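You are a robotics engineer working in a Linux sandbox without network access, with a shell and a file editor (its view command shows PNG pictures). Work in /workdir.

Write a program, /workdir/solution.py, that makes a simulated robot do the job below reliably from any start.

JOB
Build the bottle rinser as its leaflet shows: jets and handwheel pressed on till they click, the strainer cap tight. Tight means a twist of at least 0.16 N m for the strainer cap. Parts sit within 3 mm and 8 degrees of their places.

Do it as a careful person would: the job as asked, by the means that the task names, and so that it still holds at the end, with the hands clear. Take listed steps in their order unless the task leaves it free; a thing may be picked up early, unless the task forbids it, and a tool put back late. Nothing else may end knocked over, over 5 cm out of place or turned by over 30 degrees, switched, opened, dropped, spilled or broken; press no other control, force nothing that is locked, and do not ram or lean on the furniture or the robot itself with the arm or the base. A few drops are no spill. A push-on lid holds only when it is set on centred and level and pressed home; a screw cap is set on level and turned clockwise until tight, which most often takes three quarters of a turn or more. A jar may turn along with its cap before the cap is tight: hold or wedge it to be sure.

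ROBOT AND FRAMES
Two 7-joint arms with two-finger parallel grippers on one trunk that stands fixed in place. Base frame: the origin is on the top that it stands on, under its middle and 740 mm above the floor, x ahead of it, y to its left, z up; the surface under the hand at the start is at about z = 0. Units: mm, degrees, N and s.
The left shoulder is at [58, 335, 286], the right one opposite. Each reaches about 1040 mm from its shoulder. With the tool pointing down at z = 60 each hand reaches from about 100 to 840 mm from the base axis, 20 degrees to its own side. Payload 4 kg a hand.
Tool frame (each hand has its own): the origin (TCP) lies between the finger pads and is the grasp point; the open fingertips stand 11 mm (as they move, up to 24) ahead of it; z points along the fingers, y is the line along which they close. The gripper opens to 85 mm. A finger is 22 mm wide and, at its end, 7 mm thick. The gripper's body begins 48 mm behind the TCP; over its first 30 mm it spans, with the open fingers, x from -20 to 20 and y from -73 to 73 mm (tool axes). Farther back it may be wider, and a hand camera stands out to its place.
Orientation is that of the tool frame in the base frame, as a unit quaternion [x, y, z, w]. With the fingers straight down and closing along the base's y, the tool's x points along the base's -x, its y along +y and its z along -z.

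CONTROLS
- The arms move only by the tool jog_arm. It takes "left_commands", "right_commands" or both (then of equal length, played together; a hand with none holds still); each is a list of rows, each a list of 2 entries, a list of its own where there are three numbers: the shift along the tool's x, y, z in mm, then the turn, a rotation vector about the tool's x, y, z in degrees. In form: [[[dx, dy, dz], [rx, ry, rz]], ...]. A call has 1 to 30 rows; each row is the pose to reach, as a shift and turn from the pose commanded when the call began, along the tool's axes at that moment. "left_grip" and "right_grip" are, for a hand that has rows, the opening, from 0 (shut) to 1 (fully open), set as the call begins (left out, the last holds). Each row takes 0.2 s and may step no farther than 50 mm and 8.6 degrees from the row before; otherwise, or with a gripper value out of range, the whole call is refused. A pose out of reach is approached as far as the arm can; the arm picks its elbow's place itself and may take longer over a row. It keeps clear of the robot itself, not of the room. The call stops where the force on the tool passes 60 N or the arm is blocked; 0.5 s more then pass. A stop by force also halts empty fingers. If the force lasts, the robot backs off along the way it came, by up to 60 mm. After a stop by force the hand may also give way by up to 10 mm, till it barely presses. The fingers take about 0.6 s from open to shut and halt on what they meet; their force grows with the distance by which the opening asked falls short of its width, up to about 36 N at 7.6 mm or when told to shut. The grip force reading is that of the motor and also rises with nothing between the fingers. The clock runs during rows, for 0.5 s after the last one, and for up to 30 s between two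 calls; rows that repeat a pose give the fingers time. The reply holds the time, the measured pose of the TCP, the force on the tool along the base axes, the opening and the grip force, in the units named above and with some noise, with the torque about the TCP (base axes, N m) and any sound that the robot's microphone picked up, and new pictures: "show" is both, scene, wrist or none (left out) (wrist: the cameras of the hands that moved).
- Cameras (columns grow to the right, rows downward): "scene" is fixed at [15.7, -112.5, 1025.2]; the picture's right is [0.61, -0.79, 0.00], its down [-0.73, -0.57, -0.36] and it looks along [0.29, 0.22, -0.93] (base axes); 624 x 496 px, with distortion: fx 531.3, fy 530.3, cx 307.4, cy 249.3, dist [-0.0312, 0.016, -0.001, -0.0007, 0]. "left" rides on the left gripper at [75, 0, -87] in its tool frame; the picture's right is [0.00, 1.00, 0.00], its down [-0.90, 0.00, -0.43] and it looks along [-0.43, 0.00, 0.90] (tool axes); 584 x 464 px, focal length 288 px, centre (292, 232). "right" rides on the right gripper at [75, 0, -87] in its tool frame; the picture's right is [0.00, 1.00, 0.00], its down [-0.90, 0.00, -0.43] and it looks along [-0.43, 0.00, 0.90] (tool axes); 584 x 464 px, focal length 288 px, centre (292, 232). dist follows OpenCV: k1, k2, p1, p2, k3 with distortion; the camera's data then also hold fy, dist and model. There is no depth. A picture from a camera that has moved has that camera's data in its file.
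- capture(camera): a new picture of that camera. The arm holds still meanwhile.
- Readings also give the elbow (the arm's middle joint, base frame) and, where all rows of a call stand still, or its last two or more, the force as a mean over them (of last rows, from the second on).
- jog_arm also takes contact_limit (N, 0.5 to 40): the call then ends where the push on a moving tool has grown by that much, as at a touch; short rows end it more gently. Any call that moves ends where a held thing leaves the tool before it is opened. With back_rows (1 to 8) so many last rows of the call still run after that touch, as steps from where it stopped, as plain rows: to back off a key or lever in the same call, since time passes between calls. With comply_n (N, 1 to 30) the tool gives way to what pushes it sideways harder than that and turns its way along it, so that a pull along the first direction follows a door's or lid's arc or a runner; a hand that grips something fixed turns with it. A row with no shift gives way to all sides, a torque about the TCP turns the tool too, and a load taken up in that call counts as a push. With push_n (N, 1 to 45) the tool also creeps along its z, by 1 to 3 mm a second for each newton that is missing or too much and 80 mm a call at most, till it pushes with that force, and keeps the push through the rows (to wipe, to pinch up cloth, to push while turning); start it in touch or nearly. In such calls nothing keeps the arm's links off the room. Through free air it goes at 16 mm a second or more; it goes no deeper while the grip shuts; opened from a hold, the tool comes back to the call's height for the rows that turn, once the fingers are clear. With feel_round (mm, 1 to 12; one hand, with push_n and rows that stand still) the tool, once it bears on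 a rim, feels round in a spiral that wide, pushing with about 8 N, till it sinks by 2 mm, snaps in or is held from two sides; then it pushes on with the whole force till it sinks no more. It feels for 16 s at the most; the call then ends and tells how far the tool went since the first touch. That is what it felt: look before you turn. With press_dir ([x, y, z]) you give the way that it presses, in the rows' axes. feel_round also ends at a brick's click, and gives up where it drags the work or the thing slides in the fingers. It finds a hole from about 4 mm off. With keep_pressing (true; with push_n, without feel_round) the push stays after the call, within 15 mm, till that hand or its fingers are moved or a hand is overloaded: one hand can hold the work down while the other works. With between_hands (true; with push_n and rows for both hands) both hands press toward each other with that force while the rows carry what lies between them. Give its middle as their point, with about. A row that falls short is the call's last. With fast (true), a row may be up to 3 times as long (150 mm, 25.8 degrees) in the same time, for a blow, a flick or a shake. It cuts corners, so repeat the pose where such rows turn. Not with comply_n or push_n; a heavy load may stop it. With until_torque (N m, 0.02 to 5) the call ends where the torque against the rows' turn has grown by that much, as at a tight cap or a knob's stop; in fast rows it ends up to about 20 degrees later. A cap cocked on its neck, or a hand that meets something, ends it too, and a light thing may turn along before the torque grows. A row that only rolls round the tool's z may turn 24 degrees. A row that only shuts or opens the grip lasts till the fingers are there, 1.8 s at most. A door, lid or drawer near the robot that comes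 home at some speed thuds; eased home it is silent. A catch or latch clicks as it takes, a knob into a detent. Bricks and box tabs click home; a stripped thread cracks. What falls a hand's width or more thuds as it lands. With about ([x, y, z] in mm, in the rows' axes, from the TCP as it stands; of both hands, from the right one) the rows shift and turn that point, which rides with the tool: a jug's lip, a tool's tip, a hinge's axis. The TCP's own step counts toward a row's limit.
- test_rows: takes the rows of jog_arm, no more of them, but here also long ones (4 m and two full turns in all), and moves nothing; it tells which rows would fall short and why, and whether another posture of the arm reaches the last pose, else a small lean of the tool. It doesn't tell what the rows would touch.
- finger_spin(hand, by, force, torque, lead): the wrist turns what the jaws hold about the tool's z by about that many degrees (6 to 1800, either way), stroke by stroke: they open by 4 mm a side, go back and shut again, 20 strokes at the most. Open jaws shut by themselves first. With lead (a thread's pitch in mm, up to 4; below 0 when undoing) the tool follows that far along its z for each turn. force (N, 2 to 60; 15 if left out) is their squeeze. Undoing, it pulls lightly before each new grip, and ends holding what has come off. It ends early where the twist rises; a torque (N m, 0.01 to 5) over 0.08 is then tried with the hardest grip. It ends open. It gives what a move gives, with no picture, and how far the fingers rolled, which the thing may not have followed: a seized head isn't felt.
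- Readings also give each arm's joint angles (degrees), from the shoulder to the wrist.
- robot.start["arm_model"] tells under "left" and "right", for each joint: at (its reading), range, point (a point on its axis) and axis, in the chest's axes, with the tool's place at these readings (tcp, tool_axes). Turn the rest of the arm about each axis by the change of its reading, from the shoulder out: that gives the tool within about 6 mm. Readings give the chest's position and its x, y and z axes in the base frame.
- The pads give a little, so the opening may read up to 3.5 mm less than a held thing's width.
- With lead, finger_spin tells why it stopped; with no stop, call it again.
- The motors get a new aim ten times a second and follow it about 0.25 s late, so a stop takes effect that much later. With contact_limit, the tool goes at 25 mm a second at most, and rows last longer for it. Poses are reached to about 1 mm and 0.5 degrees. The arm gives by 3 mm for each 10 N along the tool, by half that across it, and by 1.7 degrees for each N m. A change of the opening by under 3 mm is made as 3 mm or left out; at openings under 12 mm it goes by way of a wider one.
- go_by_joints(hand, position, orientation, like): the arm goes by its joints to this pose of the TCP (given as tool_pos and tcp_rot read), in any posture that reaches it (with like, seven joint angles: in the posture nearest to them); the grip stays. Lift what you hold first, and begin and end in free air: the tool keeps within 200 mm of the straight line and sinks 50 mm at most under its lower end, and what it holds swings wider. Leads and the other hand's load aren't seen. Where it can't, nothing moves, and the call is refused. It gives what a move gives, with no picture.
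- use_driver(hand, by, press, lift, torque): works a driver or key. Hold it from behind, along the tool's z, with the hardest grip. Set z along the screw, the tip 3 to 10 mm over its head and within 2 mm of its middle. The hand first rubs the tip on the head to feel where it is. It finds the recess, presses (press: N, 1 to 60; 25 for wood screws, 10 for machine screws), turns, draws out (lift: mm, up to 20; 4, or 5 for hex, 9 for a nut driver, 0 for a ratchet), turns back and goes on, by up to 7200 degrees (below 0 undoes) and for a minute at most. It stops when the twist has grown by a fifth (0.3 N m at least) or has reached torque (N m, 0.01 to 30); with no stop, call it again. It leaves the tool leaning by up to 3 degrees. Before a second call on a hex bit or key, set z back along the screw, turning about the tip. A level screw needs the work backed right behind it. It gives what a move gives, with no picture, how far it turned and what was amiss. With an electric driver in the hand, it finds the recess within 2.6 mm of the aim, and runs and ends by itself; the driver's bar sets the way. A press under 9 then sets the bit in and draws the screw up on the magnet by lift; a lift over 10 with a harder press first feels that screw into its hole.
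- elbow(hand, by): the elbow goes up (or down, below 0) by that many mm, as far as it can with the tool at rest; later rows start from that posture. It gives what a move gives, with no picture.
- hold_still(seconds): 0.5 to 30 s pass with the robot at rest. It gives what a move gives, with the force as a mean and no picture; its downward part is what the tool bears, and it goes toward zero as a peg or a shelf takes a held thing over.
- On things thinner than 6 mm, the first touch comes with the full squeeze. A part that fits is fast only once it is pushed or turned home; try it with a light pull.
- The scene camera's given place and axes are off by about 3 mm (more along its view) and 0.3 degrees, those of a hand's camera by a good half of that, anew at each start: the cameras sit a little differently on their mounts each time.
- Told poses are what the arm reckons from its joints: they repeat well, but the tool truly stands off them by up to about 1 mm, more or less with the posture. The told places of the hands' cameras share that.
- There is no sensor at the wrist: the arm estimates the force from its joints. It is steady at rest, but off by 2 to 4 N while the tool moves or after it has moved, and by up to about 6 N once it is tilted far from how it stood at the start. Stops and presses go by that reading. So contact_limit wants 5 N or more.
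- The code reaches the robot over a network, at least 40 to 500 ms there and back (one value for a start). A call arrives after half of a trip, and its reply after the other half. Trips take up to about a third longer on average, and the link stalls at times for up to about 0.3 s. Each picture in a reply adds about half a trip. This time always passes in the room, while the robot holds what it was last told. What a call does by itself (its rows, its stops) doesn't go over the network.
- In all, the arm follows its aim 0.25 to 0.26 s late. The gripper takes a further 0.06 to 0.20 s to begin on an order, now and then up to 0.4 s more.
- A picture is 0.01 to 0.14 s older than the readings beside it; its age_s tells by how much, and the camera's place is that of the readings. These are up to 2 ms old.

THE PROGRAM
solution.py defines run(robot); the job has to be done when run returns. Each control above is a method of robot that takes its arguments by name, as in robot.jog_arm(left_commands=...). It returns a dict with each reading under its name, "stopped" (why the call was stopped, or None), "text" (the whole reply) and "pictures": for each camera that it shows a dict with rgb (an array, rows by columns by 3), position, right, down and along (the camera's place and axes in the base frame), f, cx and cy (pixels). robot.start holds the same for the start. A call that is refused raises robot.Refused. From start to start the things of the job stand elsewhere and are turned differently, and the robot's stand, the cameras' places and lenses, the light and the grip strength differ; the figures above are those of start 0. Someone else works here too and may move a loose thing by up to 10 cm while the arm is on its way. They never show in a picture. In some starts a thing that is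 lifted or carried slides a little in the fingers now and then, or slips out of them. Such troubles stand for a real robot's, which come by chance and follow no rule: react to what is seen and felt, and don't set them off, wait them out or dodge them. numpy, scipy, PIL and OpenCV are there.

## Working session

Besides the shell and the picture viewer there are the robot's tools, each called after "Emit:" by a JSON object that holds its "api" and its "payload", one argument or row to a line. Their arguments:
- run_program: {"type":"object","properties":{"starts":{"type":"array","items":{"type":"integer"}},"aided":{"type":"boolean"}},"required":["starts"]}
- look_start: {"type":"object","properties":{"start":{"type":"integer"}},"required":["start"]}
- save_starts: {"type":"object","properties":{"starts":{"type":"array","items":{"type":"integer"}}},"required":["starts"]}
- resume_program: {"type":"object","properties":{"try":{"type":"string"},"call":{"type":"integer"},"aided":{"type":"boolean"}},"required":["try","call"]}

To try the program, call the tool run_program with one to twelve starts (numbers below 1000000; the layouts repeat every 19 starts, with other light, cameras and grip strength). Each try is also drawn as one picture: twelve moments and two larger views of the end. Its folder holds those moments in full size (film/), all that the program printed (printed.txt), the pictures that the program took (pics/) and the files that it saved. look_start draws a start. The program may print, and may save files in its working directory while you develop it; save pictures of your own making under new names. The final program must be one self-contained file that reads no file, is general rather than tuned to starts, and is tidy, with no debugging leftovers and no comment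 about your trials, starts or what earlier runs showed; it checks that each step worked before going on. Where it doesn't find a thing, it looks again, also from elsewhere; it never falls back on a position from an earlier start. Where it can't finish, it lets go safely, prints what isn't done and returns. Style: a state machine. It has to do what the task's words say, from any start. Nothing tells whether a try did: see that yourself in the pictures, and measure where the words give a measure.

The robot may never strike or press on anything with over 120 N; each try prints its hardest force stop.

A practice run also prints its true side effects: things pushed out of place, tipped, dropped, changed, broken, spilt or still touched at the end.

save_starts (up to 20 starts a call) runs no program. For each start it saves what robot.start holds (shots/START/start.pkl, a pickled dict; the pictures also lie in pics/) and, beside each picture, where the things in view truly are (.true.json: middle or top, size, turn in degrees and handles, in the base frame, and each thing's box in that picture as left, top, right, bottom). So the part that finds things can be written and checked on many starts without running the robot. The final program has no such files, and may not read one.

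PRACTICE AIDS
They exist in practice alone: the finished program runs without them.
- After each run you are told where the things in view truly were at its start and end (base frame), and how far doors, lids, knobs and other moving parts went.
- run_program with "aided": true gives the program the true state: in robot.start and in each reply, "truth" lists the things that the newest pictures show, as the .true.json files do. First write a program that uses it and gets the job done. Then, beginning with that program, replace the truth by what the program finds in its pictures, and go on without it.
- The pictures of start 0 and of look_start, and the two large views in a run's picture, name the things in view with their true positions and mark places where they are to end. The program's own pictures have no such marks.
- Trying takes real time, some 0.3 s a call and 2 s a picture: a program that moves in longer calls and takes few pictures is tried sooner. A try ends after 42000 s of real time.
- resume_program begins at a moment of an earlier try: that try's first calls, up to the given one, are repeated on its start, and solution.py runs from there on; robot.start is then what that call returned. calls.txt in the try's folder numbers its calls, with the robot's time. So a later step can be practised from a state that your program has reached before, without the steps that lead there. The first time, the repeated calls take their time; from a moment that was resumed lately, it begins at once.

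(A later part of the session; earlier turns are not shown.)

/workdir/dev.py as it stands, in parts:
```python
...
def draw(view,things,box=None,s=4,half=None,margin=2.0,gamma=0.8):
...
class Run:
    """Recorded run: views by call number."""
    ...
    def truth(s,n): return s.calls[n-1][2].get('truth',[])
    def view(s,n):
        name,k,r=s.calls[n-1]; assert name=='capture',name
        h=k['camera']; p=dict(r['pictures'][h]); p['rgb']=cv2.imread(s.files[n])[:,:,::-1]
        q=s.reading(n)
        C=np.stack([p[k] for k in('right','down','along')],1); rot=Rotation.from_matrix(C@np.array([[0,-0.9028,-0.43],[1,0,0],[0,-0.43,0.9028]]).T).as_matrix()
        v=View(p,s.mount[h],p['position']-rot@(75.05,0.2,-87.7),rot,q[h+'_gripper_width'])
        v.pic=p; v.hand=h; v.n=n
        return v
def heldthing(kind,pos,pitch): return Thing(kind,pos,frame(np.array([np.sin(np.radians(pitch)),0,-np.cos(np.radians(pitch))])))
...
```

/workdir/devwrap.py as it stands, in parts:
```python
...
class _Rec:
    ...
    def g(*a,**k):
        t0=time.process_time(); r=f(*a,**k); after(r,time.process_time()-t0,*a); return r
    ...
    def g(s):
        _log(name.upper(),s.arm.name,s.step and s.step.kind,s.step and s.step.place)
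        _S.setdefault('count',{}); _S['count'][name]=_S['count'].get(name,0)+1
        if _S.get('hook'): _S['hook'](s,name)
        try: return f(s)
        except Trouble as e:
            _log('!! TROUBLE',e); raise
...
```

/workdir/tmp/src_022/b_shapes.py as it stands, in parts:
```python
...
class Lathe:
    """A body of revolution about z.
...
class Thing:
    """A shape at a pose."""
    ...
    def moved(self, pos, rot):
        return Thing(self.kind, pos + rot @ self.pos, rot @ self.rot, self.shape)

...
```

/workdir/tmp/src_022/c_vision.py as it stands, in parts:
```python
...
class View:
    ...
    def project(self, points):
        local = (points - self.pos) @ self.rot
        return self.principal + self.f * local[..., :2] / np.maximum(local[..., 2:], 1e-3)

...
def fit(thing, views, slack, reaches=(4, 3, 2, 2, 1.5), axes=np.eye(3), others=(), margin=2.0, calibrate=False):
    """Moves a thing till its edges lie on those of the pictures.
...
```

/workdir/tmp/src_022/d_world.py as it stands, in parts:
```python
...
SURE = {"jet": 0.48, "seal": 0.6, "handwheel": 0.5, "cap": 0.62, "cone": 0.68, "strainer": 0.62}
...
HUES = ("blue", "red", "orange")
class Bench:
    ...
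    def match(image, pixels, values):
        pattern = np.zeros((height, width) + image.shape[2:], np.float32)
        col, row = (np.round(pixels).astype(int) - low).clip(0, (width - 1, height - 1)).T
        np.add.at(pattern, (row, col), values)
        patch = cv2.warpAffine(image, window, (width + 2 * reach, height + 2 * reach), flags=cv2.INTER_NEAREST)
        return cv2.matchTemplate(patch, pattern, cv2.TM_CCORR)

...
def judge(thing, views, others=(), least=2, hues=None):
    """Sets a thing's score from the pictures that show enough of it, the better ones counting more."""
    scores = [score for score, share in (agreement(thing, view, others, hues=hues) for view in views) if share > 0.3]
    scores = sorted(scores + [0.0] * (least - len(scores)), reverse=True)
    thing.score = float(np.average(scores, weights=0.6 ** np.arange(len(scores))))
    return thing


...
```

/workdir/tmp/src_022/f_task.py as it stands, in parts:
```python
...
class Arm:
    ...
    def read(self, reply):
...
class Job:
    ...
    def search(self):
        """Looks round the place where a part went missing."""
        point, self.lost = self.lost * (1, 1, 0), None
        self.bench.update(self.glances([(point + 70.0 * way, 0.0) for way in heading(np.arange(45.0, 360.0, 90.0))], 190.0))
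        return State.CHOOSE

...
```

View /workdir/tmp/o.png

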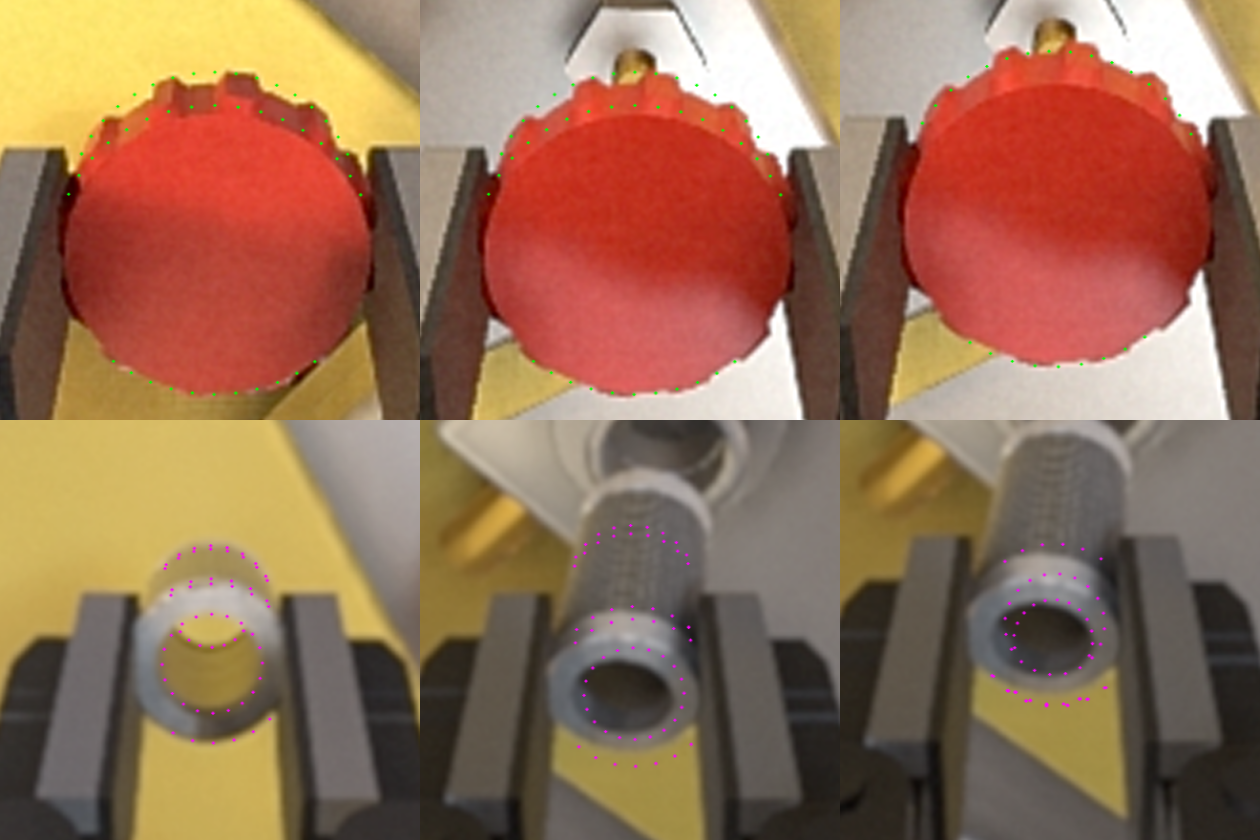

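```bash
cd /workdir; cat > tmp/hj.py <<'EOF'
import re,glob,os,numpy as np
from collections import defaultdict
sc=defaultdict(list)
for run in sorted(glob.glob('runs/01[456]*')+glob.glob('runs/02[23]*')):
    kind=None;n=0
    for l in open(run+'/log.txt'):
        m=re.match(r' *(\d+) +\S+ ([A-Z_]+) \w+ (\w+)',l)
        if m: kind=m[3]; st=m[2]
        m=re.search(r'^ *(\d+).*held \[(.*?)\] pitch (\S+) d \[(.*?)\] (\S+) score (\S+) err \[(.*?)\] tilt (\d+)/(\d+)',l)
        if m:
            d=np.array(m[4].split(),float); e=np.array(m[7].split(),float)
            if np.linalg.norm(e)<20: sc[kind].append(float(m[6]))
            if (float(m[5])>4.5 or np.linalg.norm(d)>3 or abs(int(m[8])-int(m[9]))>6) and not (run.endswith('1918') and int(m[1])>110):
                print(run[5:].replace('_start','/'),m[1],st[:4],kind[:5],'p',m[3],'d',d,m[5],'s',m[6],'err',e,m[8],m[9])
for k,v in sc.items(): print(k,len(v),np.percentile(v,[0,5,25,50,75,100]).round(2))
EOF
python3 - < tmp/hj.py; grep -n "^SURE\|^FOUND\|^SEATED\|^HUES" -A1 src/*.py | cut -c1-170; grep -n "^def agreement" -A42 src/c_vision.py | cut -d- -f2- | cut -c1-140
```

```text
014/3 112 TAKE jet p 1.6 d [ 1.4 -0.1 -3. ] 2.5 s 0.72 err [0.1 4.1 2. ] 47 45
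015/1 587 INSE jet p 0.3 d [ 3.  -0.1  0.1] 1.7 s 0.64 err [-0.4  0.5  2.9] 2 3
015/16 69 RECO strai p 20.9 d [0. 0. 0.] 0.0 s 0.00 err [78.1 26.8 84.6] 2 90
015/16 96 RECO strai p 80.1 d [ 4.4 -0.1 -2.5] 22.0 s 0.30 err [-47.7  13.9  69.7] 113 90
015/16 573 RECO jet p -89.9 d [0. 0. 0.] 0.0 s 0.00 err [ 10.5  51.8 139. ] 69 95
015/7 622 TAKE jet p -1.1 d [-1.1 -0.5  3.8] 0.1 s 0.59 err [ 0.6  3.2 -0.4] 41 42
016/17 92 PICK cap p 27.2 d [-6.3 -0.6 -4.4] 17.2 s 0.80 err [1.  0.9 0.8] 26 23
016/17 204 PICK seal p 10.0 d [ 1.2  0.3 -0. ] 0.0 s 0.55 err [ 1.4 -1.6  0.8] 13 0
016/17 206 INSE seal p 10.0 d [0. 0. 0.] 0.0 s 0.64 err [ 1.5 -1.7  1.6] 0 13
016/17 208 INSE seal p 10.0 d [ 0.2 -0.1  0. ] 0.1 s 0.58 err [ 1.6 -1.3  1. ] 0 13
016/17 282 PICK seal p 29.7 d [0.7 0.3 0.2] 0.0 s 0.96 err [ 0.7 -1.9 -2. ] 20 34
016/17 285 INSE seal p 29.7 d [0.1 0.4 0.1] 0.0 s 0.92 err [-0.9 -1.2 -2.4] 0 13
016/17 287 INSE seal p 29.7 d [-0.2  0.  -0.1] 0.0 s 0.93 err [-1.2 -1.2 -2.1] 0 14
016/17 466 INSE jet p 0.7 d [ 3.7  0.1 -0.6] 0.3 s 0.57 err [ 1.5 -1.1  4.9] 0 3
016/3 270 PICK seal p 20.0 d [-0.5 -0.2 -0.2] 0.0 s 0.92 err [ 0.2  0.9 -0.7] 4 36
016/3 273 INSE seal p 20.0 d [-0.  -0.1 -0. ] 0.0 s 0.88 err [ 0.4  0.6 -1. ] 0 31
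016/3 275 INSE seal p 20.0 d [0.4 0.1 0.1] 0.0 s 0.85 err [-0.4  1.4 -1.3] 0 32
016/3 456 INSE jet p -1.5 d [-3.4  0.4  8.2] 0.5 s 0.57 err [-3.2  1.2 -1.6] 1 2
016/3 487 OFFE jet p -89.0 d [0.4 0.1 3.9] 3.1 s 0.71 err [0.3 0.5 1.4] 39 39
016/3 583 OFFE jet p -89.7 d [11.5  0.3  5.6] 0.3 s 0.33 err [0.7 7.2 2. ] 42 42
016/8 240 PICK seal p 19.8 d [ 0.1 -0.3  0. ] 0.0 s 0.60 err [-0.5 -0.8 -6.5] 0 26
016/8 243 INSE seal p 19.8 d [-0.5 -0.1 -0.2] 0.0 s 0.59 err [-1.  -0.7 -6.6] 0 26
016/8 245 INSE seal p 19.8 d [ 0.2 -0.1  0.1] 0.0 s 0.62 err [-0.6  0.  -7. ] 1 27
022/11 199 PICK seal p 29.7 d [ 0.5 -0.3  0.4] 0.0 s 0.69 err [ 0.2 -1.2 -0.2] 8 39
022/11 202 INSE seal p 29.7 d [ 0.3 -0.4  0.2] 0.0 s 0.58 err [ 0.9 -0.7 -0.3] 0 39
022/11 204 INSE seal p 29.7 d [-0.1  0.1 -0. ] 0.0 s 0.60 err [ 0.9 -0.4 -0.8] 0 39
022/6 517 RECO jet p -89.1 d [0. 0. 0.] 0.0 s 0.09 err [ -5.9 -11.6 108.7] 66 95
022/9 254 PICK seal p 30.2 d [ 0.6 -0.3  0.2] 0.0 s 0.94 err [ 0.  -1.9 -3.6] 11 28
022/9 256 INSE seal p 30.2 d [0.1 0.1 0.1] 0.0 s 0.90 err [-0.6 -0.6 -4. ] 0 17
022/9 258 INSE seal p 30.2 d [ 0.   0.2 -0. ] 0.0 s 0.91 err [-0.1 -1.5 -3.3] 0 17
023/1900 132 INSE handw p 42.1 d [-9.5 -0.1 -3.1] 31.9 s 0.70 err [-3.5  3.2 -0.4] 32 0
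023/1900 134 INSE handw p 42.1 d [0.3 0.  0.3] 0.0 s 0.75 err [-1.2  3.3 -2.2] 0 32
023/1900 136 INSE handw p 42.1 d [-0.1  0.  -0.1] 0.0 s 0.72 err [-1.9  3.3 -2.3] 0 32
023/1902 276 PICK seal p 30.0 d [-0.  0. -0.] 0.0 s 0.91 err [-0.1 -0.6 -6.3] 0 24
023/1902 279 INSE seal p 30.0 d [-0.1  0.1 -0.1] 0.0 s 0.90 err [-0.5 -0.4 -6.2] 0 24
023/1902 281 INSE seal p 30.0 d [-0.  -0.1 -0. ] 0.0 s 0.89 err [-0.5 -0.2 -6. ] 0 24
023/1915 529 INSE jet p -1.8 d [-3.5 -0.3  8.7] 0.1 s 0.54 err [-3.7  2.  -6.8] 0 3
023/1918 101 PICK strai p 39.3 d [-14.6   0.1  -6.1] 29.5 s 0.49 err [7.3 6.6 6.1] 45 3
023/1918 104 INSE strai p 38.7 d [-0.5 -0.6 -0.4] 0.8 s 0.42 err [-8.   9.8 -2.1] 0 47
023/1918 106 INSE strai p 38.6 d [-0.  -0.2 -0. ] 0.2 s 0.48 err [-7.8  9.5 -2.3] 1 47
jet 388 [0.33 0.56 0.63 0.68 0.73 0.86]
strainer 67 [0.42 0.54 0.71 0.75 0.8  0.89]
cap 60 [0.58 0.63 0.69 0.74 0.78 0.95]
handwheel 58 [0.33 0.46 0.55 0.6  0.65 0.75]
seal 222 [0.48 0.73 0.91 0.94 0.96 0.98]
cone 216 [0.53 0.62 0.67 0.71 0.77 0.91]
src/d_world.py:65:FOUND = {"jet": 0.33, "seal": 0.4, "handwheel": 0.36, "cap": 0.45, "cone": 0.48, "strainer": 0.42}
src/d_world.py:66:SURE = {"jet": 0.48, "seal": 0.6, "handwheel": 0.5, "cap": 0.62, "cone": 0.68, "strainer": 0.62}
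src/d_world.py:67:SEATED = {"jet": 0.25, "seal": 0.4, "handwheel": 0.4, "cap": 0.65, "cone": 0.5, "strainer": 0.6}
src/d_world.py-68-# The colours that hold true over the shining plate and in the hand's shadow.
src/d_world.py:69:HUES = ("blue", "red", "orange")
src/d_world.py-70-
```

```bash
cd /workdir && sed -n '/^def seated_pose/,$p' src/d_world.py; grep -n "def agreement" src/*.py; sed -n '/^def agreement/,/^def [b-z]/p' src/d_world.py src/c_vision.py | head -70; grep -n "^HOUSING\|^STEM" -A2 src/b_shapes.py
```

```text
def seated_pose(home, rise, views, others):
    """Fits a part that was left on its seat, up to rise over its home and maybe askew."""

    def judged(part):
        return judge(part, views, others, hues=HUES)

    options = [home.shifted(level * UP) for level in np.arange(0.0, rise + 3.0, 3.0)]
    for way in heading(np.arange(0.0, 360.0, 45.0)):
        if home.kind == "jet":
            options += [Thing("jet", home.pos + 3.5 * UP, frame(unit(UP + lean * way))) for lean in (0.07, 0.15)]
        else:
            options.append(Thing.about(home.kind, home.centre + (rise - 3) * UP + 3 * way, unit(UP + 0.3 * way)))
    options = sorted(map(judged, options), key=by_score, reverse=True)[:4]
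    return max((judged(fit(option, views, (3, 3, 3, 8, 8, 8), (4, 3, 3, 2, 2, 1.5), others=others))
                for option in options), key=by_score)
src/d_world.py:223:def agreement(thing, view, others=(), margin=2.0, hues=None):
def agreement(thing, view, others=(), margin=2.0, hues=None):
    """How well a picture bears a thing out (0 to 1), and the share of the thing that it shows.

    With hues, only those of the thing's colours are asked for.
    """
    _, uv, normals, weights, share = view.trace(thing, others, margin)
    if len(uv) < 8:
        return 0.0, 0.0
    doubled = np.stack([normals[:, 0] ** 2 - normals[:, 1] ** 2, 2 * normals[:, 0] * normals[:, 1]], 1)
    along = np.sum(sample(view.grain(thing.kind), uv[None])[0] * doubled, 1)
    score = max(0.0, float(along @ weights / weights.sum()))
    spots, colours = thing.outline(view.pos)[3:]
    shown = view.shows(spots, margin)
    for other in others:
        shown &= ~other.hides(spots, view.pos)
    for name in set(colours[shown]).intersection(hues or colours):
        score *= float(sample(view.colour(name), view.project(spots[shown & (colours == name)])[None]).mean())
    return score, share


def judge(thing, views, others=(), least=2, hues=None):
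126:HOUSING = Lathe([(0, 0, 0, ""), (19.1, 0, 0.5, ""), (19.1, 11.5, 0.5, ""), (12.7, 12, 0, ""), (12.7, 21.4, 0.7, ""),
127-                 (12, 22.4, 0, ""), (10.2, 22.4, 0.7, ""), (10.2, 4, 0, ""), (0, 4, 0, "")])
128:STEM = Lathe([(0, 0, 0, ""), (3.5, 0, 0.5, ""), (3.5, 9.7, 1, ""), (0, 9.7, 0, "")])
129-BOSS_PLACES = [np.array([x, y, 0.0]) for x in (42.95, -42.95) for y in (70.75, -15.15)]
130:HOUSING_PLACE = np.array([44.85, -87.7, 0.0])
131:STEM_PLACE = np.array([-42.85, -87.7, 10.0])
132-
133-
```

```bash
cd /workdir && cat > tmp/v1.py <<'EOF'
from dev import *
import cv2
ims=[]
R=Run('023_start1918')
for n in (78,80,90,92,124,126):
    try: v=R.view(n)
    except AssertionError: print(n,'no'); continue
    t=[t for t in R.truth(n) if t['name']=='mesh strainer']; print(n,t and (t[0]['centre'],t[0]['tilt'],t[0]['foot_top_z']))
    c=v.project(np.array(t[0]['centre'],float)); h=60
    ims.append(cv2.resize(draw(v,[],box=(int(c[0])-h,int(c[1])-h,int(c[0])+h,int(c[1])+h),s=4),(400,400)))
ims+= [ims[0]*0]*(6-len(ims))
cv2.imwrite('tmp/o.png',np.vstack([np.hstack(ims[:3]),np.hstack(ims[3:])]))
EOF
python3 - < tmp/v1.py
```

```text
78 ([373.0, -89.0, 65.0], 6, [47.0, 83.0])
80 ([373.0, -89.0, 65.0], 6, [47.0, 83.0])
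90 ([373.0, -89.0, 65.0], 6, [47.0, 83.0])
92 ([373.0, -89.0, 65.0], 6, [47.0, 83.0])
124 ([420.0, -134.0, 20.0], 90, [9.0, 32.0])
126 ([420.0, -134.0, 20.0], 90, [9.0, 32.0])
```

View /workdir/tmp/o.png

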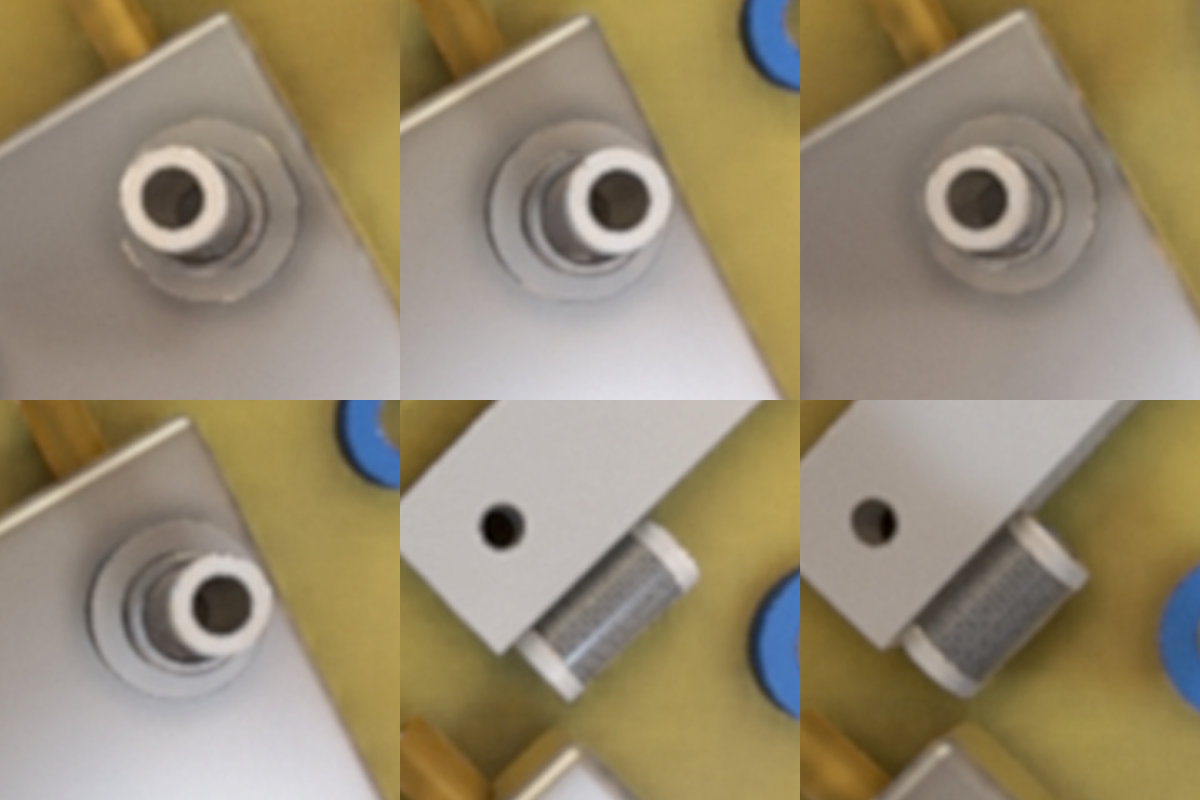

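```bash
cd /workdir
grep "isn't in the fingers" -B11 runs/023_start1915/log.txt | grep -v " go_ \|update\|PICK" | sed 's/   */ /g' | cut -c1-170;  grep "didn't close" -B8 runs/023_start1915/log.txt | grep -v " go_ \|update\|PICK" | sed 's/   */ /g' | cut -c1-170
```

```text
 232 577.5 part [232. 367.8 4.6] 0.96 err [ 0. -0.2 -0.4] tilt 0/0 setbacks 0 | grasp ('6.2', 'seat', 52.0, 'lean 29', '[-9.8 0. 25.7]') 0.7s
 233 579.5 jog l {'left_grip': 0.61} [290.4, 354.9, 91.1] F [-0.3, 1.8, -0.9] w 52.4 
 237 586.8 jog l {'contact_limit': 10} [234.1, 364.3, 35.1] F [-0.6, 1.4, -1.5] w 52.4 
 238 588.2 jog l {'contact_limit': 8} [235.5, 363.9, 27.3] F [-0.7, 1.3, -2.0] w 52.4 
 239 589.3 jog l {'left_grip': 0.38} [235.3, 363.8, 27.6] F [-0.5, 1.3, -2.1] w 26.8 
 240 590.1 jog l {'contact_limit': 20} [235.2, 364.1, 31.3] F [-0.1, 1.7, -2.8] w 33.6 ['stopped in row 2 (left hand): the held thing left the tool; the commanded pose is
 241 591.3 jog l {'contact_limit': 20} [234.7, 363.5, 40.1] F [1.4, 2.2, -3.0] w 33.6 
 242 593.1 jog l [234.8, 363.6, 83.7] F [-0.8, 2.4, -1.3] w 33.6 
 243 593.1 held [-9.1 -0.1 26.1] pitch 30.0 d [ 0.1 -0.1 0. ] 0.0 score 0.16 err [ 0.5 -1.8 56. ] tilt 0/0 0.3s
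 243 593.1 !! TROUBLE the seal isn't in the fingers
--
 256 622.9 part [232.7 369.5 4.5] 0.96 err [ 0.7 -0.5 -0.5] tilt 0/0 setbacks 0 | grasp ('7.4', 'seat', 52.0, 'lean 29', '[-9.8 0. 26.5]') 0.8s
 257 625.0 jog l {'left_grip': 0.61} [292.4, 366.0, 91.0] F [-1.1, 2.4, -0.8] w 52.4 
 261 646.1 jog l {'contact_limit': 10} [234.5, 365.5, 36.5] F [-1.3, 2.0, -2.2] w 52.4 
 262 647.7 jog l {'contact_limit': 8} [235.8, 364.9, 28.0] F [-1.7, 1.8, -1.1] w 52.4 
 263 648.9 jog l {'left_grip': 0.38} [235.8, 364.9, 28.0] F [-1.6, 1.9, -1.2] w 32.4 
 264 650.4 jog l {'contact_limit': 20} [235.7, 365.1, 39.7] F [-2.7, 1.1, -1.2] w 32.4 
 265 652.2 jog l [235.9, 365.3, 84.0] F [-0.6, 2.3, -1.7] w 32.4 
 266 652.2 held [-9.2 0. 26.7] pitch 30.2 d [0. 0. 0.] 0.0 score 0.00 err [-60. -8.7 55.9] tilt 0/0 0.2s
 266 652.2 !! TROUBLE the seal isn't in the fingers
--
 279 681.0 part [294.4 378.9 4.6] 0.97 err [ 0.4 -0.1 -0.4] tilt 0/0 setbacks 0 | grasp ('3.2', 'seat', 52.0, 'lean 29', '[-9.8 0. 25.7]') 0.9s
 280 683.4 jog l {'left_grip': 0.61} [354.0, 375.5, 90.8] F [0.2, 1.4, -1.6] w 52.4 
 284 689.8 jog l {'contact_limit': 10} [296.3, 374.6, 35.3] F [-0.6, 2.5, -0.7] w 52.4 
 285 691.4 jog l {'contact_limit': 8} [296.1, 374.2, 27.4] F [-1.1, 1.0, 0.0] w 52.4 
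 286 692.4 jog l {'left_grip': 0.38} [296.2, 374.0, 27.7] F [-0.7, -0.3, 3.6] w 26.4 
 287 693.1 jog l {'contact_limit': 20} [296.0, 374.3, 30.8] F [-0.7, 1.0, 0.3] w 33.6 ['stopped in row 2 (left hand): the held thing left the tool; the commanded pose is 
 288 694.3 jog l {'contact_limit': 20} [295.9, 374.0, 39.3] F [-1.1, 2.5, -2.1] w 33.6 
 289 696.1 jog l [296.3, 373.4, 83.8] F [-2.1, 1.6, -2.6] w 33.6 
 290 696.1 held [-10. -0.1 26.2] pitch 30.0 d [-0.5 -0.1 -0.3] 0.0 score 0.18 err [ 0.5 -1.6 55.4] tilt 0/0 0.2s
 290 696.1 !! TROUBLE the seal isn't in the fingers
 489 1013.0 part [ 411. -263.1 24.2] 0.62 err [ 0. -1.1 2.2] tilt 95/95 setbacks 0 | grasp ('7.7', 'pass', 23.6, 'lean 20', '[-28.5 0. 23.7]') 0.4s
 490 1014.6 jog r {'right_grip': 0.28} [451.8, -217.9, 109.4] F [-1.1, 0.2, -1.6] w 23.2 
 494 1023.7 jog r {'contact_limit': 10} [397.1, -269.0, 54.6] F [-1.8, 0.2, -2.9] w 23.2 
 495 1025.3 jog r {'contact_limit': 8} [400.2, -269.7, 47.4] F [-1.8, 0.5, -1.7] w 22.8 
 496 1026.5 jog r {'right_grip': 0.0} [400.7, -269.6, 50.2] F [-3.0, -0.9, 5.6] w 0.0 
 497 1028.2 jog r {'right_grip': 0.27} [400.7, -269.4, 50.4] F [-1.1, -1.1, -1.5] w 22.8 
 497 1028.2 !! TROUBLE the fingers didn't close on the jet alone
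```

```bash
cd /workdir && sed -n '1,222p' src/d_world.py | sed -n '55,222p'
```

```text
        path = points + unit(eye - points) * np.array([5.0, 10.0, 17.0, 26.0])[:, None, None]
        return (path[..., 2] < self.height(path)).any(0)

    def meet(self, view, pixel, lift):
        """Where a pixel's ray first comes within lift of the ground."""
        path = view.on_level(pixel, np.arange(140.0, -1.0, -2.0)[:, None])
        return path[np.argmax(path[:, 2] <= self.height(path) + lift)]


COUNTS = {"jet": 4, "seal": 4, "handwheel": 1, "cap": 1, "cone": 4, "strainer": 1}
FOUND = {"jet": 0.33, "seal": 0.4, "handwheel": 0.36, "cap": 0.45, "cone": 0.48, "strainer": 0.42}
SURE = {"jet": 0.48, "seal": 0.6, "handwheel": 0.5, "cap": 0.62, "cone": 0.68, "strainer": 0.62}
SEATED = {"jet": 0.25, "seal": 0.4, "handwheel": 0.4, "cap": 0.65, "cone": 0.5, "strainer": 0.6}
# The colours that hold true over the shining plate and in the hand's shadow.
HUES = ("blue", "red", "orange")


class Bench:
    """What is known of the bench: the fixed things, the loose parts and the fitted ones."""

    def __init__(self, shoulders):
        self.board = self.base = self.leaflet = self.cloth = None
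        self.loose, self.fitted, self.refuted = [], {}, []
        self.stands = np.zeros(Terrain.CELLS)
        for centre, radius, top in [(shoulder[:2], 48, 340) for shoulder in shoulders] + [((12, 0), 62, 105)]:
            self.stands[np.linalg.norm(Terrain.PLACES - centre, axis=2) < radius] = top
        self.barred = self.stands > 0
        unexplored = np.maximum(140, 1.39 * (Terrain.PLACES[..., 0] - 440))
        self.fixed = np.maximum(self.stands, unexplored)
        # The level below which a part may lie that hasn't been seen.
        self.unseen = 100.0

    def furnish(self, board, base, leaflet, cloth):
        self.board, self.base, self.leaflet, self.cloth = board, base, leaflet, cloth
        ground = Terrain(np.maximum(self.stands, 135 * cloth))
        ground.add_block(board, (-130, -350), (130, 350, 0))
        ground.add_block(board, (83, -306), (113, -110, RACK_Z - BOARD_Z))
        ground.add_block(base, (-82, -113), (82, 113, 0))
        ground.add_block(base, (82, -95), (104, -81, -5))
        ground.add_block(base, STEM_PLACE[:2] - 11, STEM_PLACE + (11, 11, 0))
        for post, place in SHAPES["base"].posts:
            ground.add_points(base.at(post.skin + place))
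        behind, along = np.moveaxis(Terrain.local(leaflet), 2, 0)
        slope = np.where((behind > -1) & (np.abs(along) < 213), 2 + 1.39 * behind, 0)
        self.fixed = np.maximum(ground.heights, np.where(behind > 230, 900, slope))
        self.barred = (self.stands > 0) | cloth | (slope > 15) | (behind > 200)

    def refit_edges(self, views):
        """Places the board and the leaflet as near pictures show them, since an arm errs a little with its posture."""
        board, leaflet = (fit(thing, views, (1.5, 1.5, 0.05, 0.01, 0.01, 0.3), (5, 4, 3, 2), others=self.parts())
                          for thing in (self.board, self.leaflet))
        self.furnish(board, self.base, leaflet, self.cloth)

    def parts(self, without=None):
        return [part for part in self.loose + list(self.fitted.values()) if part is not without]

    def terrain(self, without=None):
        return Terrain(self.fixed, self.parts(without))

    def on_base(self, part):
        x, y, z = (part.centre - self.base.pos) @ self.base.rot
        return abs(x) < 85 and abs(y) < 115 and z > 0

    def lacking(self, kind):
        return COUNTS[kind] - sum(part.kind == kind for part in self.parts())

    def update(self, views, near=None):
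        """Measures anew the loose parts that the pictures show, and seeks those that are lacking."""
        ground = Terrain(self.fixed, self.fitted.values())
        doubtful = []
        for part in list(self.loose):
            seeing = best_views(views, part.centre, 4)
            if len(seeing) < 2 or (near is not None and np.linalg.norm(part.centre - near) > 130):
                continue
            again = settle(part, seeing, ground, neighbours(part, self.parts(part)))
            if again.score > FOUND[part.kind]:
                part.pos, part.rot, part.score = again.pos, again.rot, again.score
            else:
                self.refuted.append(part)
            if again.score < SURE[part.kind]:
                self.loose.remove(part)
                doubtful += [part] * (again.score > FOUND[part.kind])
        for kind in COUNTS:
            if self.lacking(kind):
                options = [part for part in doubtful if part.kind == kind]
                options += find_parts(kind, self.lacking(kind), views, ground, self.barred, self.parts())
                for part in sorted(options, key=self.belief, reverse=True):
                    if self.lacking(kind) and not any(overlaps(part, other) for other in self.parts()):
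                        self.adopt(part, doubtful)
        self.unseen = 42.0
        for maps in (View.colour, View.grain, cue):
            maps.cache_clear()

    def belief(self, part):
        """A part's score, less for an odd stance, an odd place, or a place that a close look has refuted."""
        refuted = sum(old.kind == part.kind and overlaps(old, part) for old in self.refuted)
        odd = part.kind != "jet" and part.axis[2] < 0.9 and abs(part.axis[2]) > 0.15
        far = (np.abs((part.centre - self.board.pos) @ self.board.rot)[:2] > (270, 470)).any()
        return part.score * 0.7 ** refuted * 0.85 ** (int(odd) + int(far or self.on_base(part)))

    def adopt(self, part, earlier):
        """Adds a loose part; one that lies where an earlier one lay carries on that one's record."""
        for old in earlier:
            if old is not part and old.kind == part.kind and overlaps(old, part):
                old.pos, old.rot, old.score = part.pos, part.rot, part.score
                part = old
        self.loose.append(part)

    def free_spots(self, near, side):
        """Two roomy places, on the board or beside it, where a hand can put a part down."""
        heights = self.terrain().heights
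        x, y = np.moveaxis(Terrain.PLACES, 2, 0)
        room = sum(ndimage.distance_transform_edt((np.abs(heights - level) < 1) & ~self.barred) for level in (0, BOARD_Z))
        merit = np.minimum(room * Terrain.CELL, 75) - 0.06 * np.hypot(x - near[0], y - near[1])
        merit[(x < 170) | (x > 470) | (side * y < -40) | (side * y > 440) | (np.hypot(x - 60, side * y - 335) < 190)] = -99
        spots = []
        for _ in range(2):
            cell = np.unravel_index(merit.argmax(), merit.shape)
            spots.append(np.append(Terrain.PLACES[cell], heights[cell]))
            merit[np.hypot(x - x[cell], y - y[cell]) < 70] = -99
        return spots


# ---------------------------------------------------------------- finding things

def stances(kind):
    """Directions that a loose part's axis may have."""
    rings = {"jet": [(0, 1), (15, 8), (30, 16), (45, 24), (60, 30), (73, 36), (84, 40), (95, 48), (107, 36), (120, 24),
                     (140, 16), (160, 8)],
             "strainer": [(0, 1), (35, 8), (65, 12), (90, 16)],
             "seal": [(0, 1), (30, 8), (55, 10), (85, 8)],
             "cone": [(0, 1), (27, 8), (58, 12), (90, 12), (120, 10), (150, 8), (180, 1)]}
    rings = rings.get(kind, [(0, 1), (25, 6), (60, 12), (90, 16), (120, 12), (155, 6), (180, 1)])
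    return np.concatenate([np.sin(np.radians(tilt)) * heading(np.arange(count) * 360.0 / count)
                           + np.cos(np.radians(tilt)) * UP for tilt, count in rings])


def slide(thing, view, radius):
    """Shifts a thing on its level, by up to radius, to where it matches a picture best."""
    points, tangents, weights, spots, colours = thing.outline(view.pos)
    if ((points - view.pos) @ view.rot[:, 2]).min() < 40:
        return thing
    uv = view.project(points)
    du, dv = unit(view.project(points + 0.1 * tangents) - uv).T
    middle = view.project(thing.centre)
    reach = int(radius * view.f / ((thing.centre - view.pos) @ view.rot[:, 2])) + 2
    low = np.floor(uv.min(0)).astype(int) - 2
    width, height = np.ceil(uv.max(0)).astype(int) + 3 - low
    window = np.float32([[1, 0, reach - low[0]], [0, 1, reach - low[1]]])

    def match(image, pixels, values):
        pattern = np.zeros((height, width) + image.shape[2:], np.float32)
        col, row = (np.round(pixels).astype(int) - low).clip(0, (width - 1, height - 1)).T
        np.add.at(pattern, (row, col), values)
        patch = cv2.warpAffine(image, window, (width + 2 * reach, height + 2 * reach), flags=cv2.INTER_NEAREST)
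        return cv2.matchTemplate(patch, pattern, cv2.TM_CCORR)

    doubled = np.stack([dv * dv - du * du, -2 * du * dv], 1) * (weights / weights.sum())[:, None]
    merit = cv2.GaussianBlur(match(view.grain(thing.kind), uv, doubled), (0, 0), 0.7)
    if len(spots):
        merit *= sum(match(view.colour(name), view.project(spots[colours == name]), 1.0 / len(spots))
                     for name in set(colours)) ** 2
    _, best, _, where = cv2.minMaxLoc(merit)
    found = thing.shifted(view.on_level(middle + where - reach, thing.centre[2]) - thing.centre)
    found.score = best
    return found
```

```bash
cd /workdir && cat > tmp/sg.py <<'EOF'
import re,glob,numpy as np
out=[]
for run in sorted(glob.glob('runs/01[56]*')+glob.glob('runs/02[23]*')):
    L=open(run+'/log.txt').read().split('\n')
    for i,l in enumerate(L):
        if re.search(r'PICK \w+ seal',l):
            blk=[]
            for x in L[i+1:]:
                if re.match(r' *\d+ +\S+ [A-Z_]+ \w+ ',x) and 'TROUBLE' not in x: break
                blk.append(x)
            t='\n'.join(blk)
            p=re.search(r'part \[(.*?)\].*tilt (\d+).*lean (\d+)',t); g=re.search(r"grip': 0.38\} \[(.*?)\] F \[(.*?)\] w (\S+)",t); h=re.search(r'\] F \[[^\]]*\] w (\S+) *\n.*held.*score (\S+)',t)
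            if p and g and h and int(p[2])<8:
                z=float(p[1].split()[2]); out.append((round(z),int(p[3]),round(eval(g[1])[2]-z+4.5,1),float(g[3]),float(h[1]),'X' if 'TROUBLE' in t else ''))
for z in (4,5,17):
    print(z,' '.join('%d/%.1f/%.1f/%.1f%s'%o[1:] for o in sorted(out) if abs(o[0]-z)<(0.5 if z<10 else 2)))
EOF
python3 - < tmp/sg.py; sed -n '/^def settle/,/^def [a-z_]*(.*/p' src/d_world.py | head -40; grep -n "def finger_reach" -A4 src/*.py;  grep -n "def finger_boxes" -A16 src/*.py | cut -d- -f3-
```

```text
4 19/27.7/32.8/32.5 20/27.7/33.2/32.8 29/27.0/33.3/33.3 29/27.1/32.8/32.8 29/27.9/32.7/32.7 29/28.0/32.4/32.4X 30/27.0/32.4/32.4 30/27.6/32.8/32.8 30/28.1/33.3/33.3 30/28.3/32.4/32.4 30/29.0/32.4/32.4
5 29/27.1/32.4/32.8 29/27.5/26.8/33.6X 29/27.6/26.4/33.6X 30/26.8/32.3/32.3 30/26.8/32.8/32.8 30/26.9/30.8/30.8 30/27.1/32.4/32.4 30/27.2/32.9/32.9 30/27.3/33.2/33.2 30/27.5/32.5/32.5 30/27.8/31.3/31.3 39/26.8/31.2/31.2 40/27.0/32.5/32.9
17 19/26.9/32.5/32.9 19/27.8/32.8/32.8 20/27.3/32.6/32.6 20/27.8/32.7/32.7 20/28.1/32.8/32.8 29/27.3/32.5/32.8 29/27.5/32.9/32.9 29/27.9/32.4/32.4 9/26.0/32.8/32.8 9/26.4/33.2/33.2 9/27.0/32.3/32.3 9/27.0/32.5/32.5 10/27.8/33.1/33.1 19/27.0/32.8/32.8 19/27.2/32.7/32.7 19/27.3/32.7/32.4 19/27.3/32.8/32.8 19/27.4/32.7/32.7 19/27.5/32.7/32.7 19/27.6/32.8/32.8 19/28.1/32.8/32.8 20/26.5/33.2/33.2 20/27.1/32.5/32.5 20/27.2/32.9/32.9 20/27.3/33.2/32.9 20/27.6/31.2/31.2 20/27.7/32.8/32.8 20/27.8/33.1/33.1 29/26.6/32.4/32.4 29/26.7/33.2/33.2 29/26.8/33.2/32.8 29/26.9/32.8/32.8 29/27.1/32.8/32.8 29/27.1/32.8/32.8 29/27.3/32.7/32.7 29/27.5/32.3/32.3 29/27.8/32.3/32.3 29/28.2/32.7/32.7 30/26.6/32.4/32.4 30/27.6/32.8/32.8 30/27.9/32.9/32.9 21/26.9/32.4/32.9
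def settle(thing, views, ground, others=()):
    """Fits a part to the pictures. It is taken to stand upright where that suits them nearly as well."""
    others = [ground, *others]
    ray = (views[0].pos - thing.centre) / (views[0].pos[2] - thing.centre[2])
    thing = max((judge(thing.shifted(rise * ray), views, others) for rise in (0, -4, 4, -8, 8)), key=by_score)
    options = [thing, thing.flipped()] if thing.kind == "cap" else [thing]
    thing = max((judge(fit(option, views, (5, 5, 5, 15, 15, 15), (4, 3, 3, 2, 2, 1.5), others=others), views, others)
                 for option in options), key=by_score)
    if thing.kind in ("seal", "strainer") and thing.axis[2] < 0:
        thing = judge(thing.flipped(), views, others)
    foot = ground.height(thing.centre + 7.0 * heading(np.arange(0.0, 360.0, 45.0)))
    if thing.kind == "jet" or thing.axis[2] < 0.8 or np.ptp(foot) > 1:
        return thing
    upright = Thing(thing.kind, (*thing.centre[:2], foot[0]), np.eye(3))
    upright = judge(fit(upright, views, (5, 5, 0.3, 0.01, 0.01, 0.01), (4, 3, 2, 1.5), others=others), views, others)
    return upright if upright.score > 0.92 * thing.score else thing


@functools.lru_cache(maxsize=28)
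def cue(kind, view):
src/b_shapes.py:209:def finger_reach(width):
src/b_shapes.py-210-    """How far the fingertips stand ahead of the TCP at an opening."""
src/b_shapes.py-211-    return np.sqrt(57.5 ** 2 - (width / 2 - 5.7) ** 2) - 33.0
src/b_shapes.py-212-
src/b_shapes.py-213-
src/b_shapes.py:214:def finger_boxes(width, opened=None):
    """Boxes (low and high corner, tool frame) round pads, fingers and links, from one opening to a wider one."""
    opened = opened or width
    tip, inner, outer = finger_reach(width), width / 2, opened / 2
    boxes = [((-11, inner, tip - 37.5), (11, outer + 7.5, tip)),
             ((-8, outer + 7.5, tip - 37.5), (8, outer + 13, tip - 8)),
             ((-15, inner, tip - 48), (15, outer + 22, tip - 37.5)),
             ((-19, min(inner, 10), -50), (19, outer + 36, tip - 45)),
             ((-20, 0, -98), (20, max(68, outer + 32), -50))]
    boxes += [((lo[0], -hi[1], lo[2]), (hi[0], -lo[1], hi[2])) for lo, hi in boxes]
    return np.array(boxes, float)


WRIST_BOXES = np.array([((-35, -35, -200), (35, 35, -98)), ((-57, -19, -123), (-30, 19, -84)),
                        ((60, -16, -118), (97, 16, -82)), ((35, -46, -172), (82, 46, -143))], float)
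```

```bash
cd /workdir && sed -n '/^class Lathe/,/^class Wire/p' src/b_shapes.py | head -75; cat > tmp/hl.py <<'EOF'
from dev import *
def helds(kind,pat=('01[56]*','02[23]*')):
    for run in sorted(sum((glob.glob('runs/'+p) for p in pat),[])):
        R=None;k=None
        for l in open(run+'/log.txt'):
            m=re.match(r' *(\d+) +\S+ ([A-Z_]+) \w+ (\w+)',l)
            if m: k=m[3]
            m=re.search(r'^ *(\d+).*held \[(.*?)\] pitch (\S+) d \[(.*?)\] (\S+) score (\S+) err \[(.*?)\] tilt (\d+)/(\d+)',l)
            if m and k==kind and abs(int(m[8])-int(m[9]))<5 and np.linalg.norm(np.array(m[7].split(),float))<6:
                R=R or Run(run); yield R,int(m[1]),heldthing(kind,np.array(m[2].split(),float),float(m[3]))
EOF
cat > tmp/wm.py <<'EOF'
exec(open('tmp/hl.py').read())
D=[(R.view(n),h) for R,n,h in helds('handwheel')]
def prof(mid): return Lathe([(3.5, 0, 0.3, "red"), (9.5, 0, 0.6, "red"), (9.5, 10, 0, "red")]+mid+[(0, 22, 0, ""), (0, 11, 0, ""), (3.5, 11, 0, "")])
for name,mid in dict(old=[(17.3,10,1,'red'),(17.3,22,1,'red')],a=[(17.3,10,.5,'red'),(16.5,22,1,'red')],b=[(17.3,10,1,'red'),(16.5,22,1,'red')],c=[(17,10,.5,'red'),(16,22,1,'red')],d=[(17.3,10,.5,'red'),(17,22,1,'red')],e=[(17,11,.5,'red'),(16.5,22,1,'red')]).items():
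    S=prof(mid); sc=[];dd=[]
    for v,h in D:
        t=Thing('handwheel',h.pos,h.rot,S).moved(v.tool_pos,v.tool_rot); t.shape=S
        f=judge(fit(t,[v],(2,2,.3,.2,.2,.2),(4,3,2,2,1.5),margin=1.0) if 0 else fit(t,[v],(2,2,.3,.2,.2,.2),(4,3,2,2,1.5)),[v],(),1,HUES); sc.append(f.score); dd.append((f.pos-t.pos)@v.tool_rot)
    print(name,len(sc),np.percentile(sc,[0,10,50,90]).round(2),np.mean(dd,0).round(2),np.std(dd,0).round(2))
EOF
python3 - < tmp/wm.py
```

```text
class Lathe:
    """A body of revolution about z.

    A profile row is (radius, height, weight of the edge there, colour of the face that follows),
    going round counterclockwise.
    """

    def __init__(self, profile):
        self.rz = np.array([row[:2] for row in profile], float)
        self.edge_weights = [row[2] for row in profile]
        self.colours = [row[3] for row in profile]
        self.radius, self.height = self.rz.max(0)
        self.middle = np.array([0.0, 0.0, self.height / 2])
        solid = np.zeros((int(self.height * 4) + 9, int(self.radius * 4) + 9), np.uint8)
        cv2.fillPoly(solid, [np.round(self.rz * 4 + 4).astype(np.int32)], 1)
        solid[:, :4] = solid[:, 4:5]
        self.solid = cv2.erode(solid, np.ones((3, 3), np.uint8)) > 0
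        self.skin = self.faces(1.2)[0]
        self.seen = {}

    def sides(self):
        for a, b, colour in zip(self.rz, np.roll(self.rz, -1, 0), self.colours):
            if a[0] + b[0] > 0:
                yield a, b, unit((b[1] - a[1], a[0] - b[0])), colour

    @staticmethod
    def circle(r, z, step):
        count = max(8, 4 * int(np.ceil(np.pi * r / 2 / step)))
        spokes = heading(np.arange(count) * 360.0 / count)
        return r * spokes + z * UP, spokes

    def faces(self, step):
        points, normals, colours = [], [], []
        for a, b, normal, colour in self.sides():
            count = int(np.ceil(np.linalg.norm(b - a) / step))
            for r, z in a + (np.arange(count)[:, None] + 0.5) / count * (b - a):
                ring, spokes = self.circle(r, z, step)
                points.append(ring)
                normals.append(normal[0] * spokes + normal[1] * UP)
                colours += [colour] * len(ring)
        return np.concatenate(points), np.concatenate(normals), np.array(colours)

    def visible(self, points, eye):
        reach = np.arange(1.0, np.hypot(2 * self.radius, self.height), 1.0)
        path = points[:, None] + unit(eye - points)[:, None] * reach[:, None]
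        row = np.clip(np.round(path[..., 2] * 4 + 4).astype(int), 0, self.solid.shape[0] - 1)
        col = np.clip(np.round(np.hypot(path[..., 0], path[..., 1]) * 4 + 4).astype(int), 0, self.solid.shape[1] - 1)
        return ~self.solid[row, col].any(1)

    def trace(self, eye):
        """The edges and coloured faces that an eye in the x-z plane sees."""
        step = 2.5
        points, tangents, weights = [], [], []
        for (r, z), weight in zip(self.rz, self.edge_weights):
            if weight:
                ring, spokes = self.circle(r, z, min(step, r / 3))
                points.append(ring)
                tangents.append(np.cross(UP, spokes))
                weights.append(np.full(len(ring), weight))
        for a, b, normal, _ in self.sides():
            count = int(round(np.linalg.norm(b - a) / step))
            if normal[0] < 0.1 or not count:
                continue
            r, z = (a + (np.arange(count)[:, None] + 0.5) / count * (b - a)).T
            cosine = (r - normal[1] * (eye[2] - z) / normal[0]) / max(eye[0], 1e-6)
            keep = np.abs(cosine) < 1
            for sign in (-1, 1):
                spokes = heading(sign * np.degrees(np.arccos(cosine[keep])))
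                points.append(r[keep, None] * spokes + z[keep, None] * UP)
                tangents.append(normal[0] * UP - normal[1] * spokes)
                weights.append(np.ones(len(spokes)))
        points, tangents, weights = map(np.concatenate, (points, tangents, weights))
        keep = self.visible(points, eye)
        spots, normals, colours = self.faces(4.0)
        facing = np.sum(normals * unit(eye - spots), 1)
old 54 [0.37 0.51 0.62 0.69] [-0.17  0.11  0.01] [0.28 0.29 0.09]
a 54 [0.41 0.48 0.63 0.75] [-0.38  0.04 -0.15] [0.6  0.25 0.18]
b 54 [0.39 0.47 0.61 0.73] [-0.39  0.05 -0.15] [0.61 0.26 0.19]
c 54 [0.3  0.39 0.49 0.62] [-0.04  0.   -0.05] [0.76 0.42 0.21]
d 54 [0.43 0.49 0.62 0.74] [-0.19 -0.   -0.  ] [0.45 0.34 0.17]
e 54 [0.35 0.48 0.63 0.77] [-0.34  0.02 -0.14] [0.61 0.28 0.17]
```

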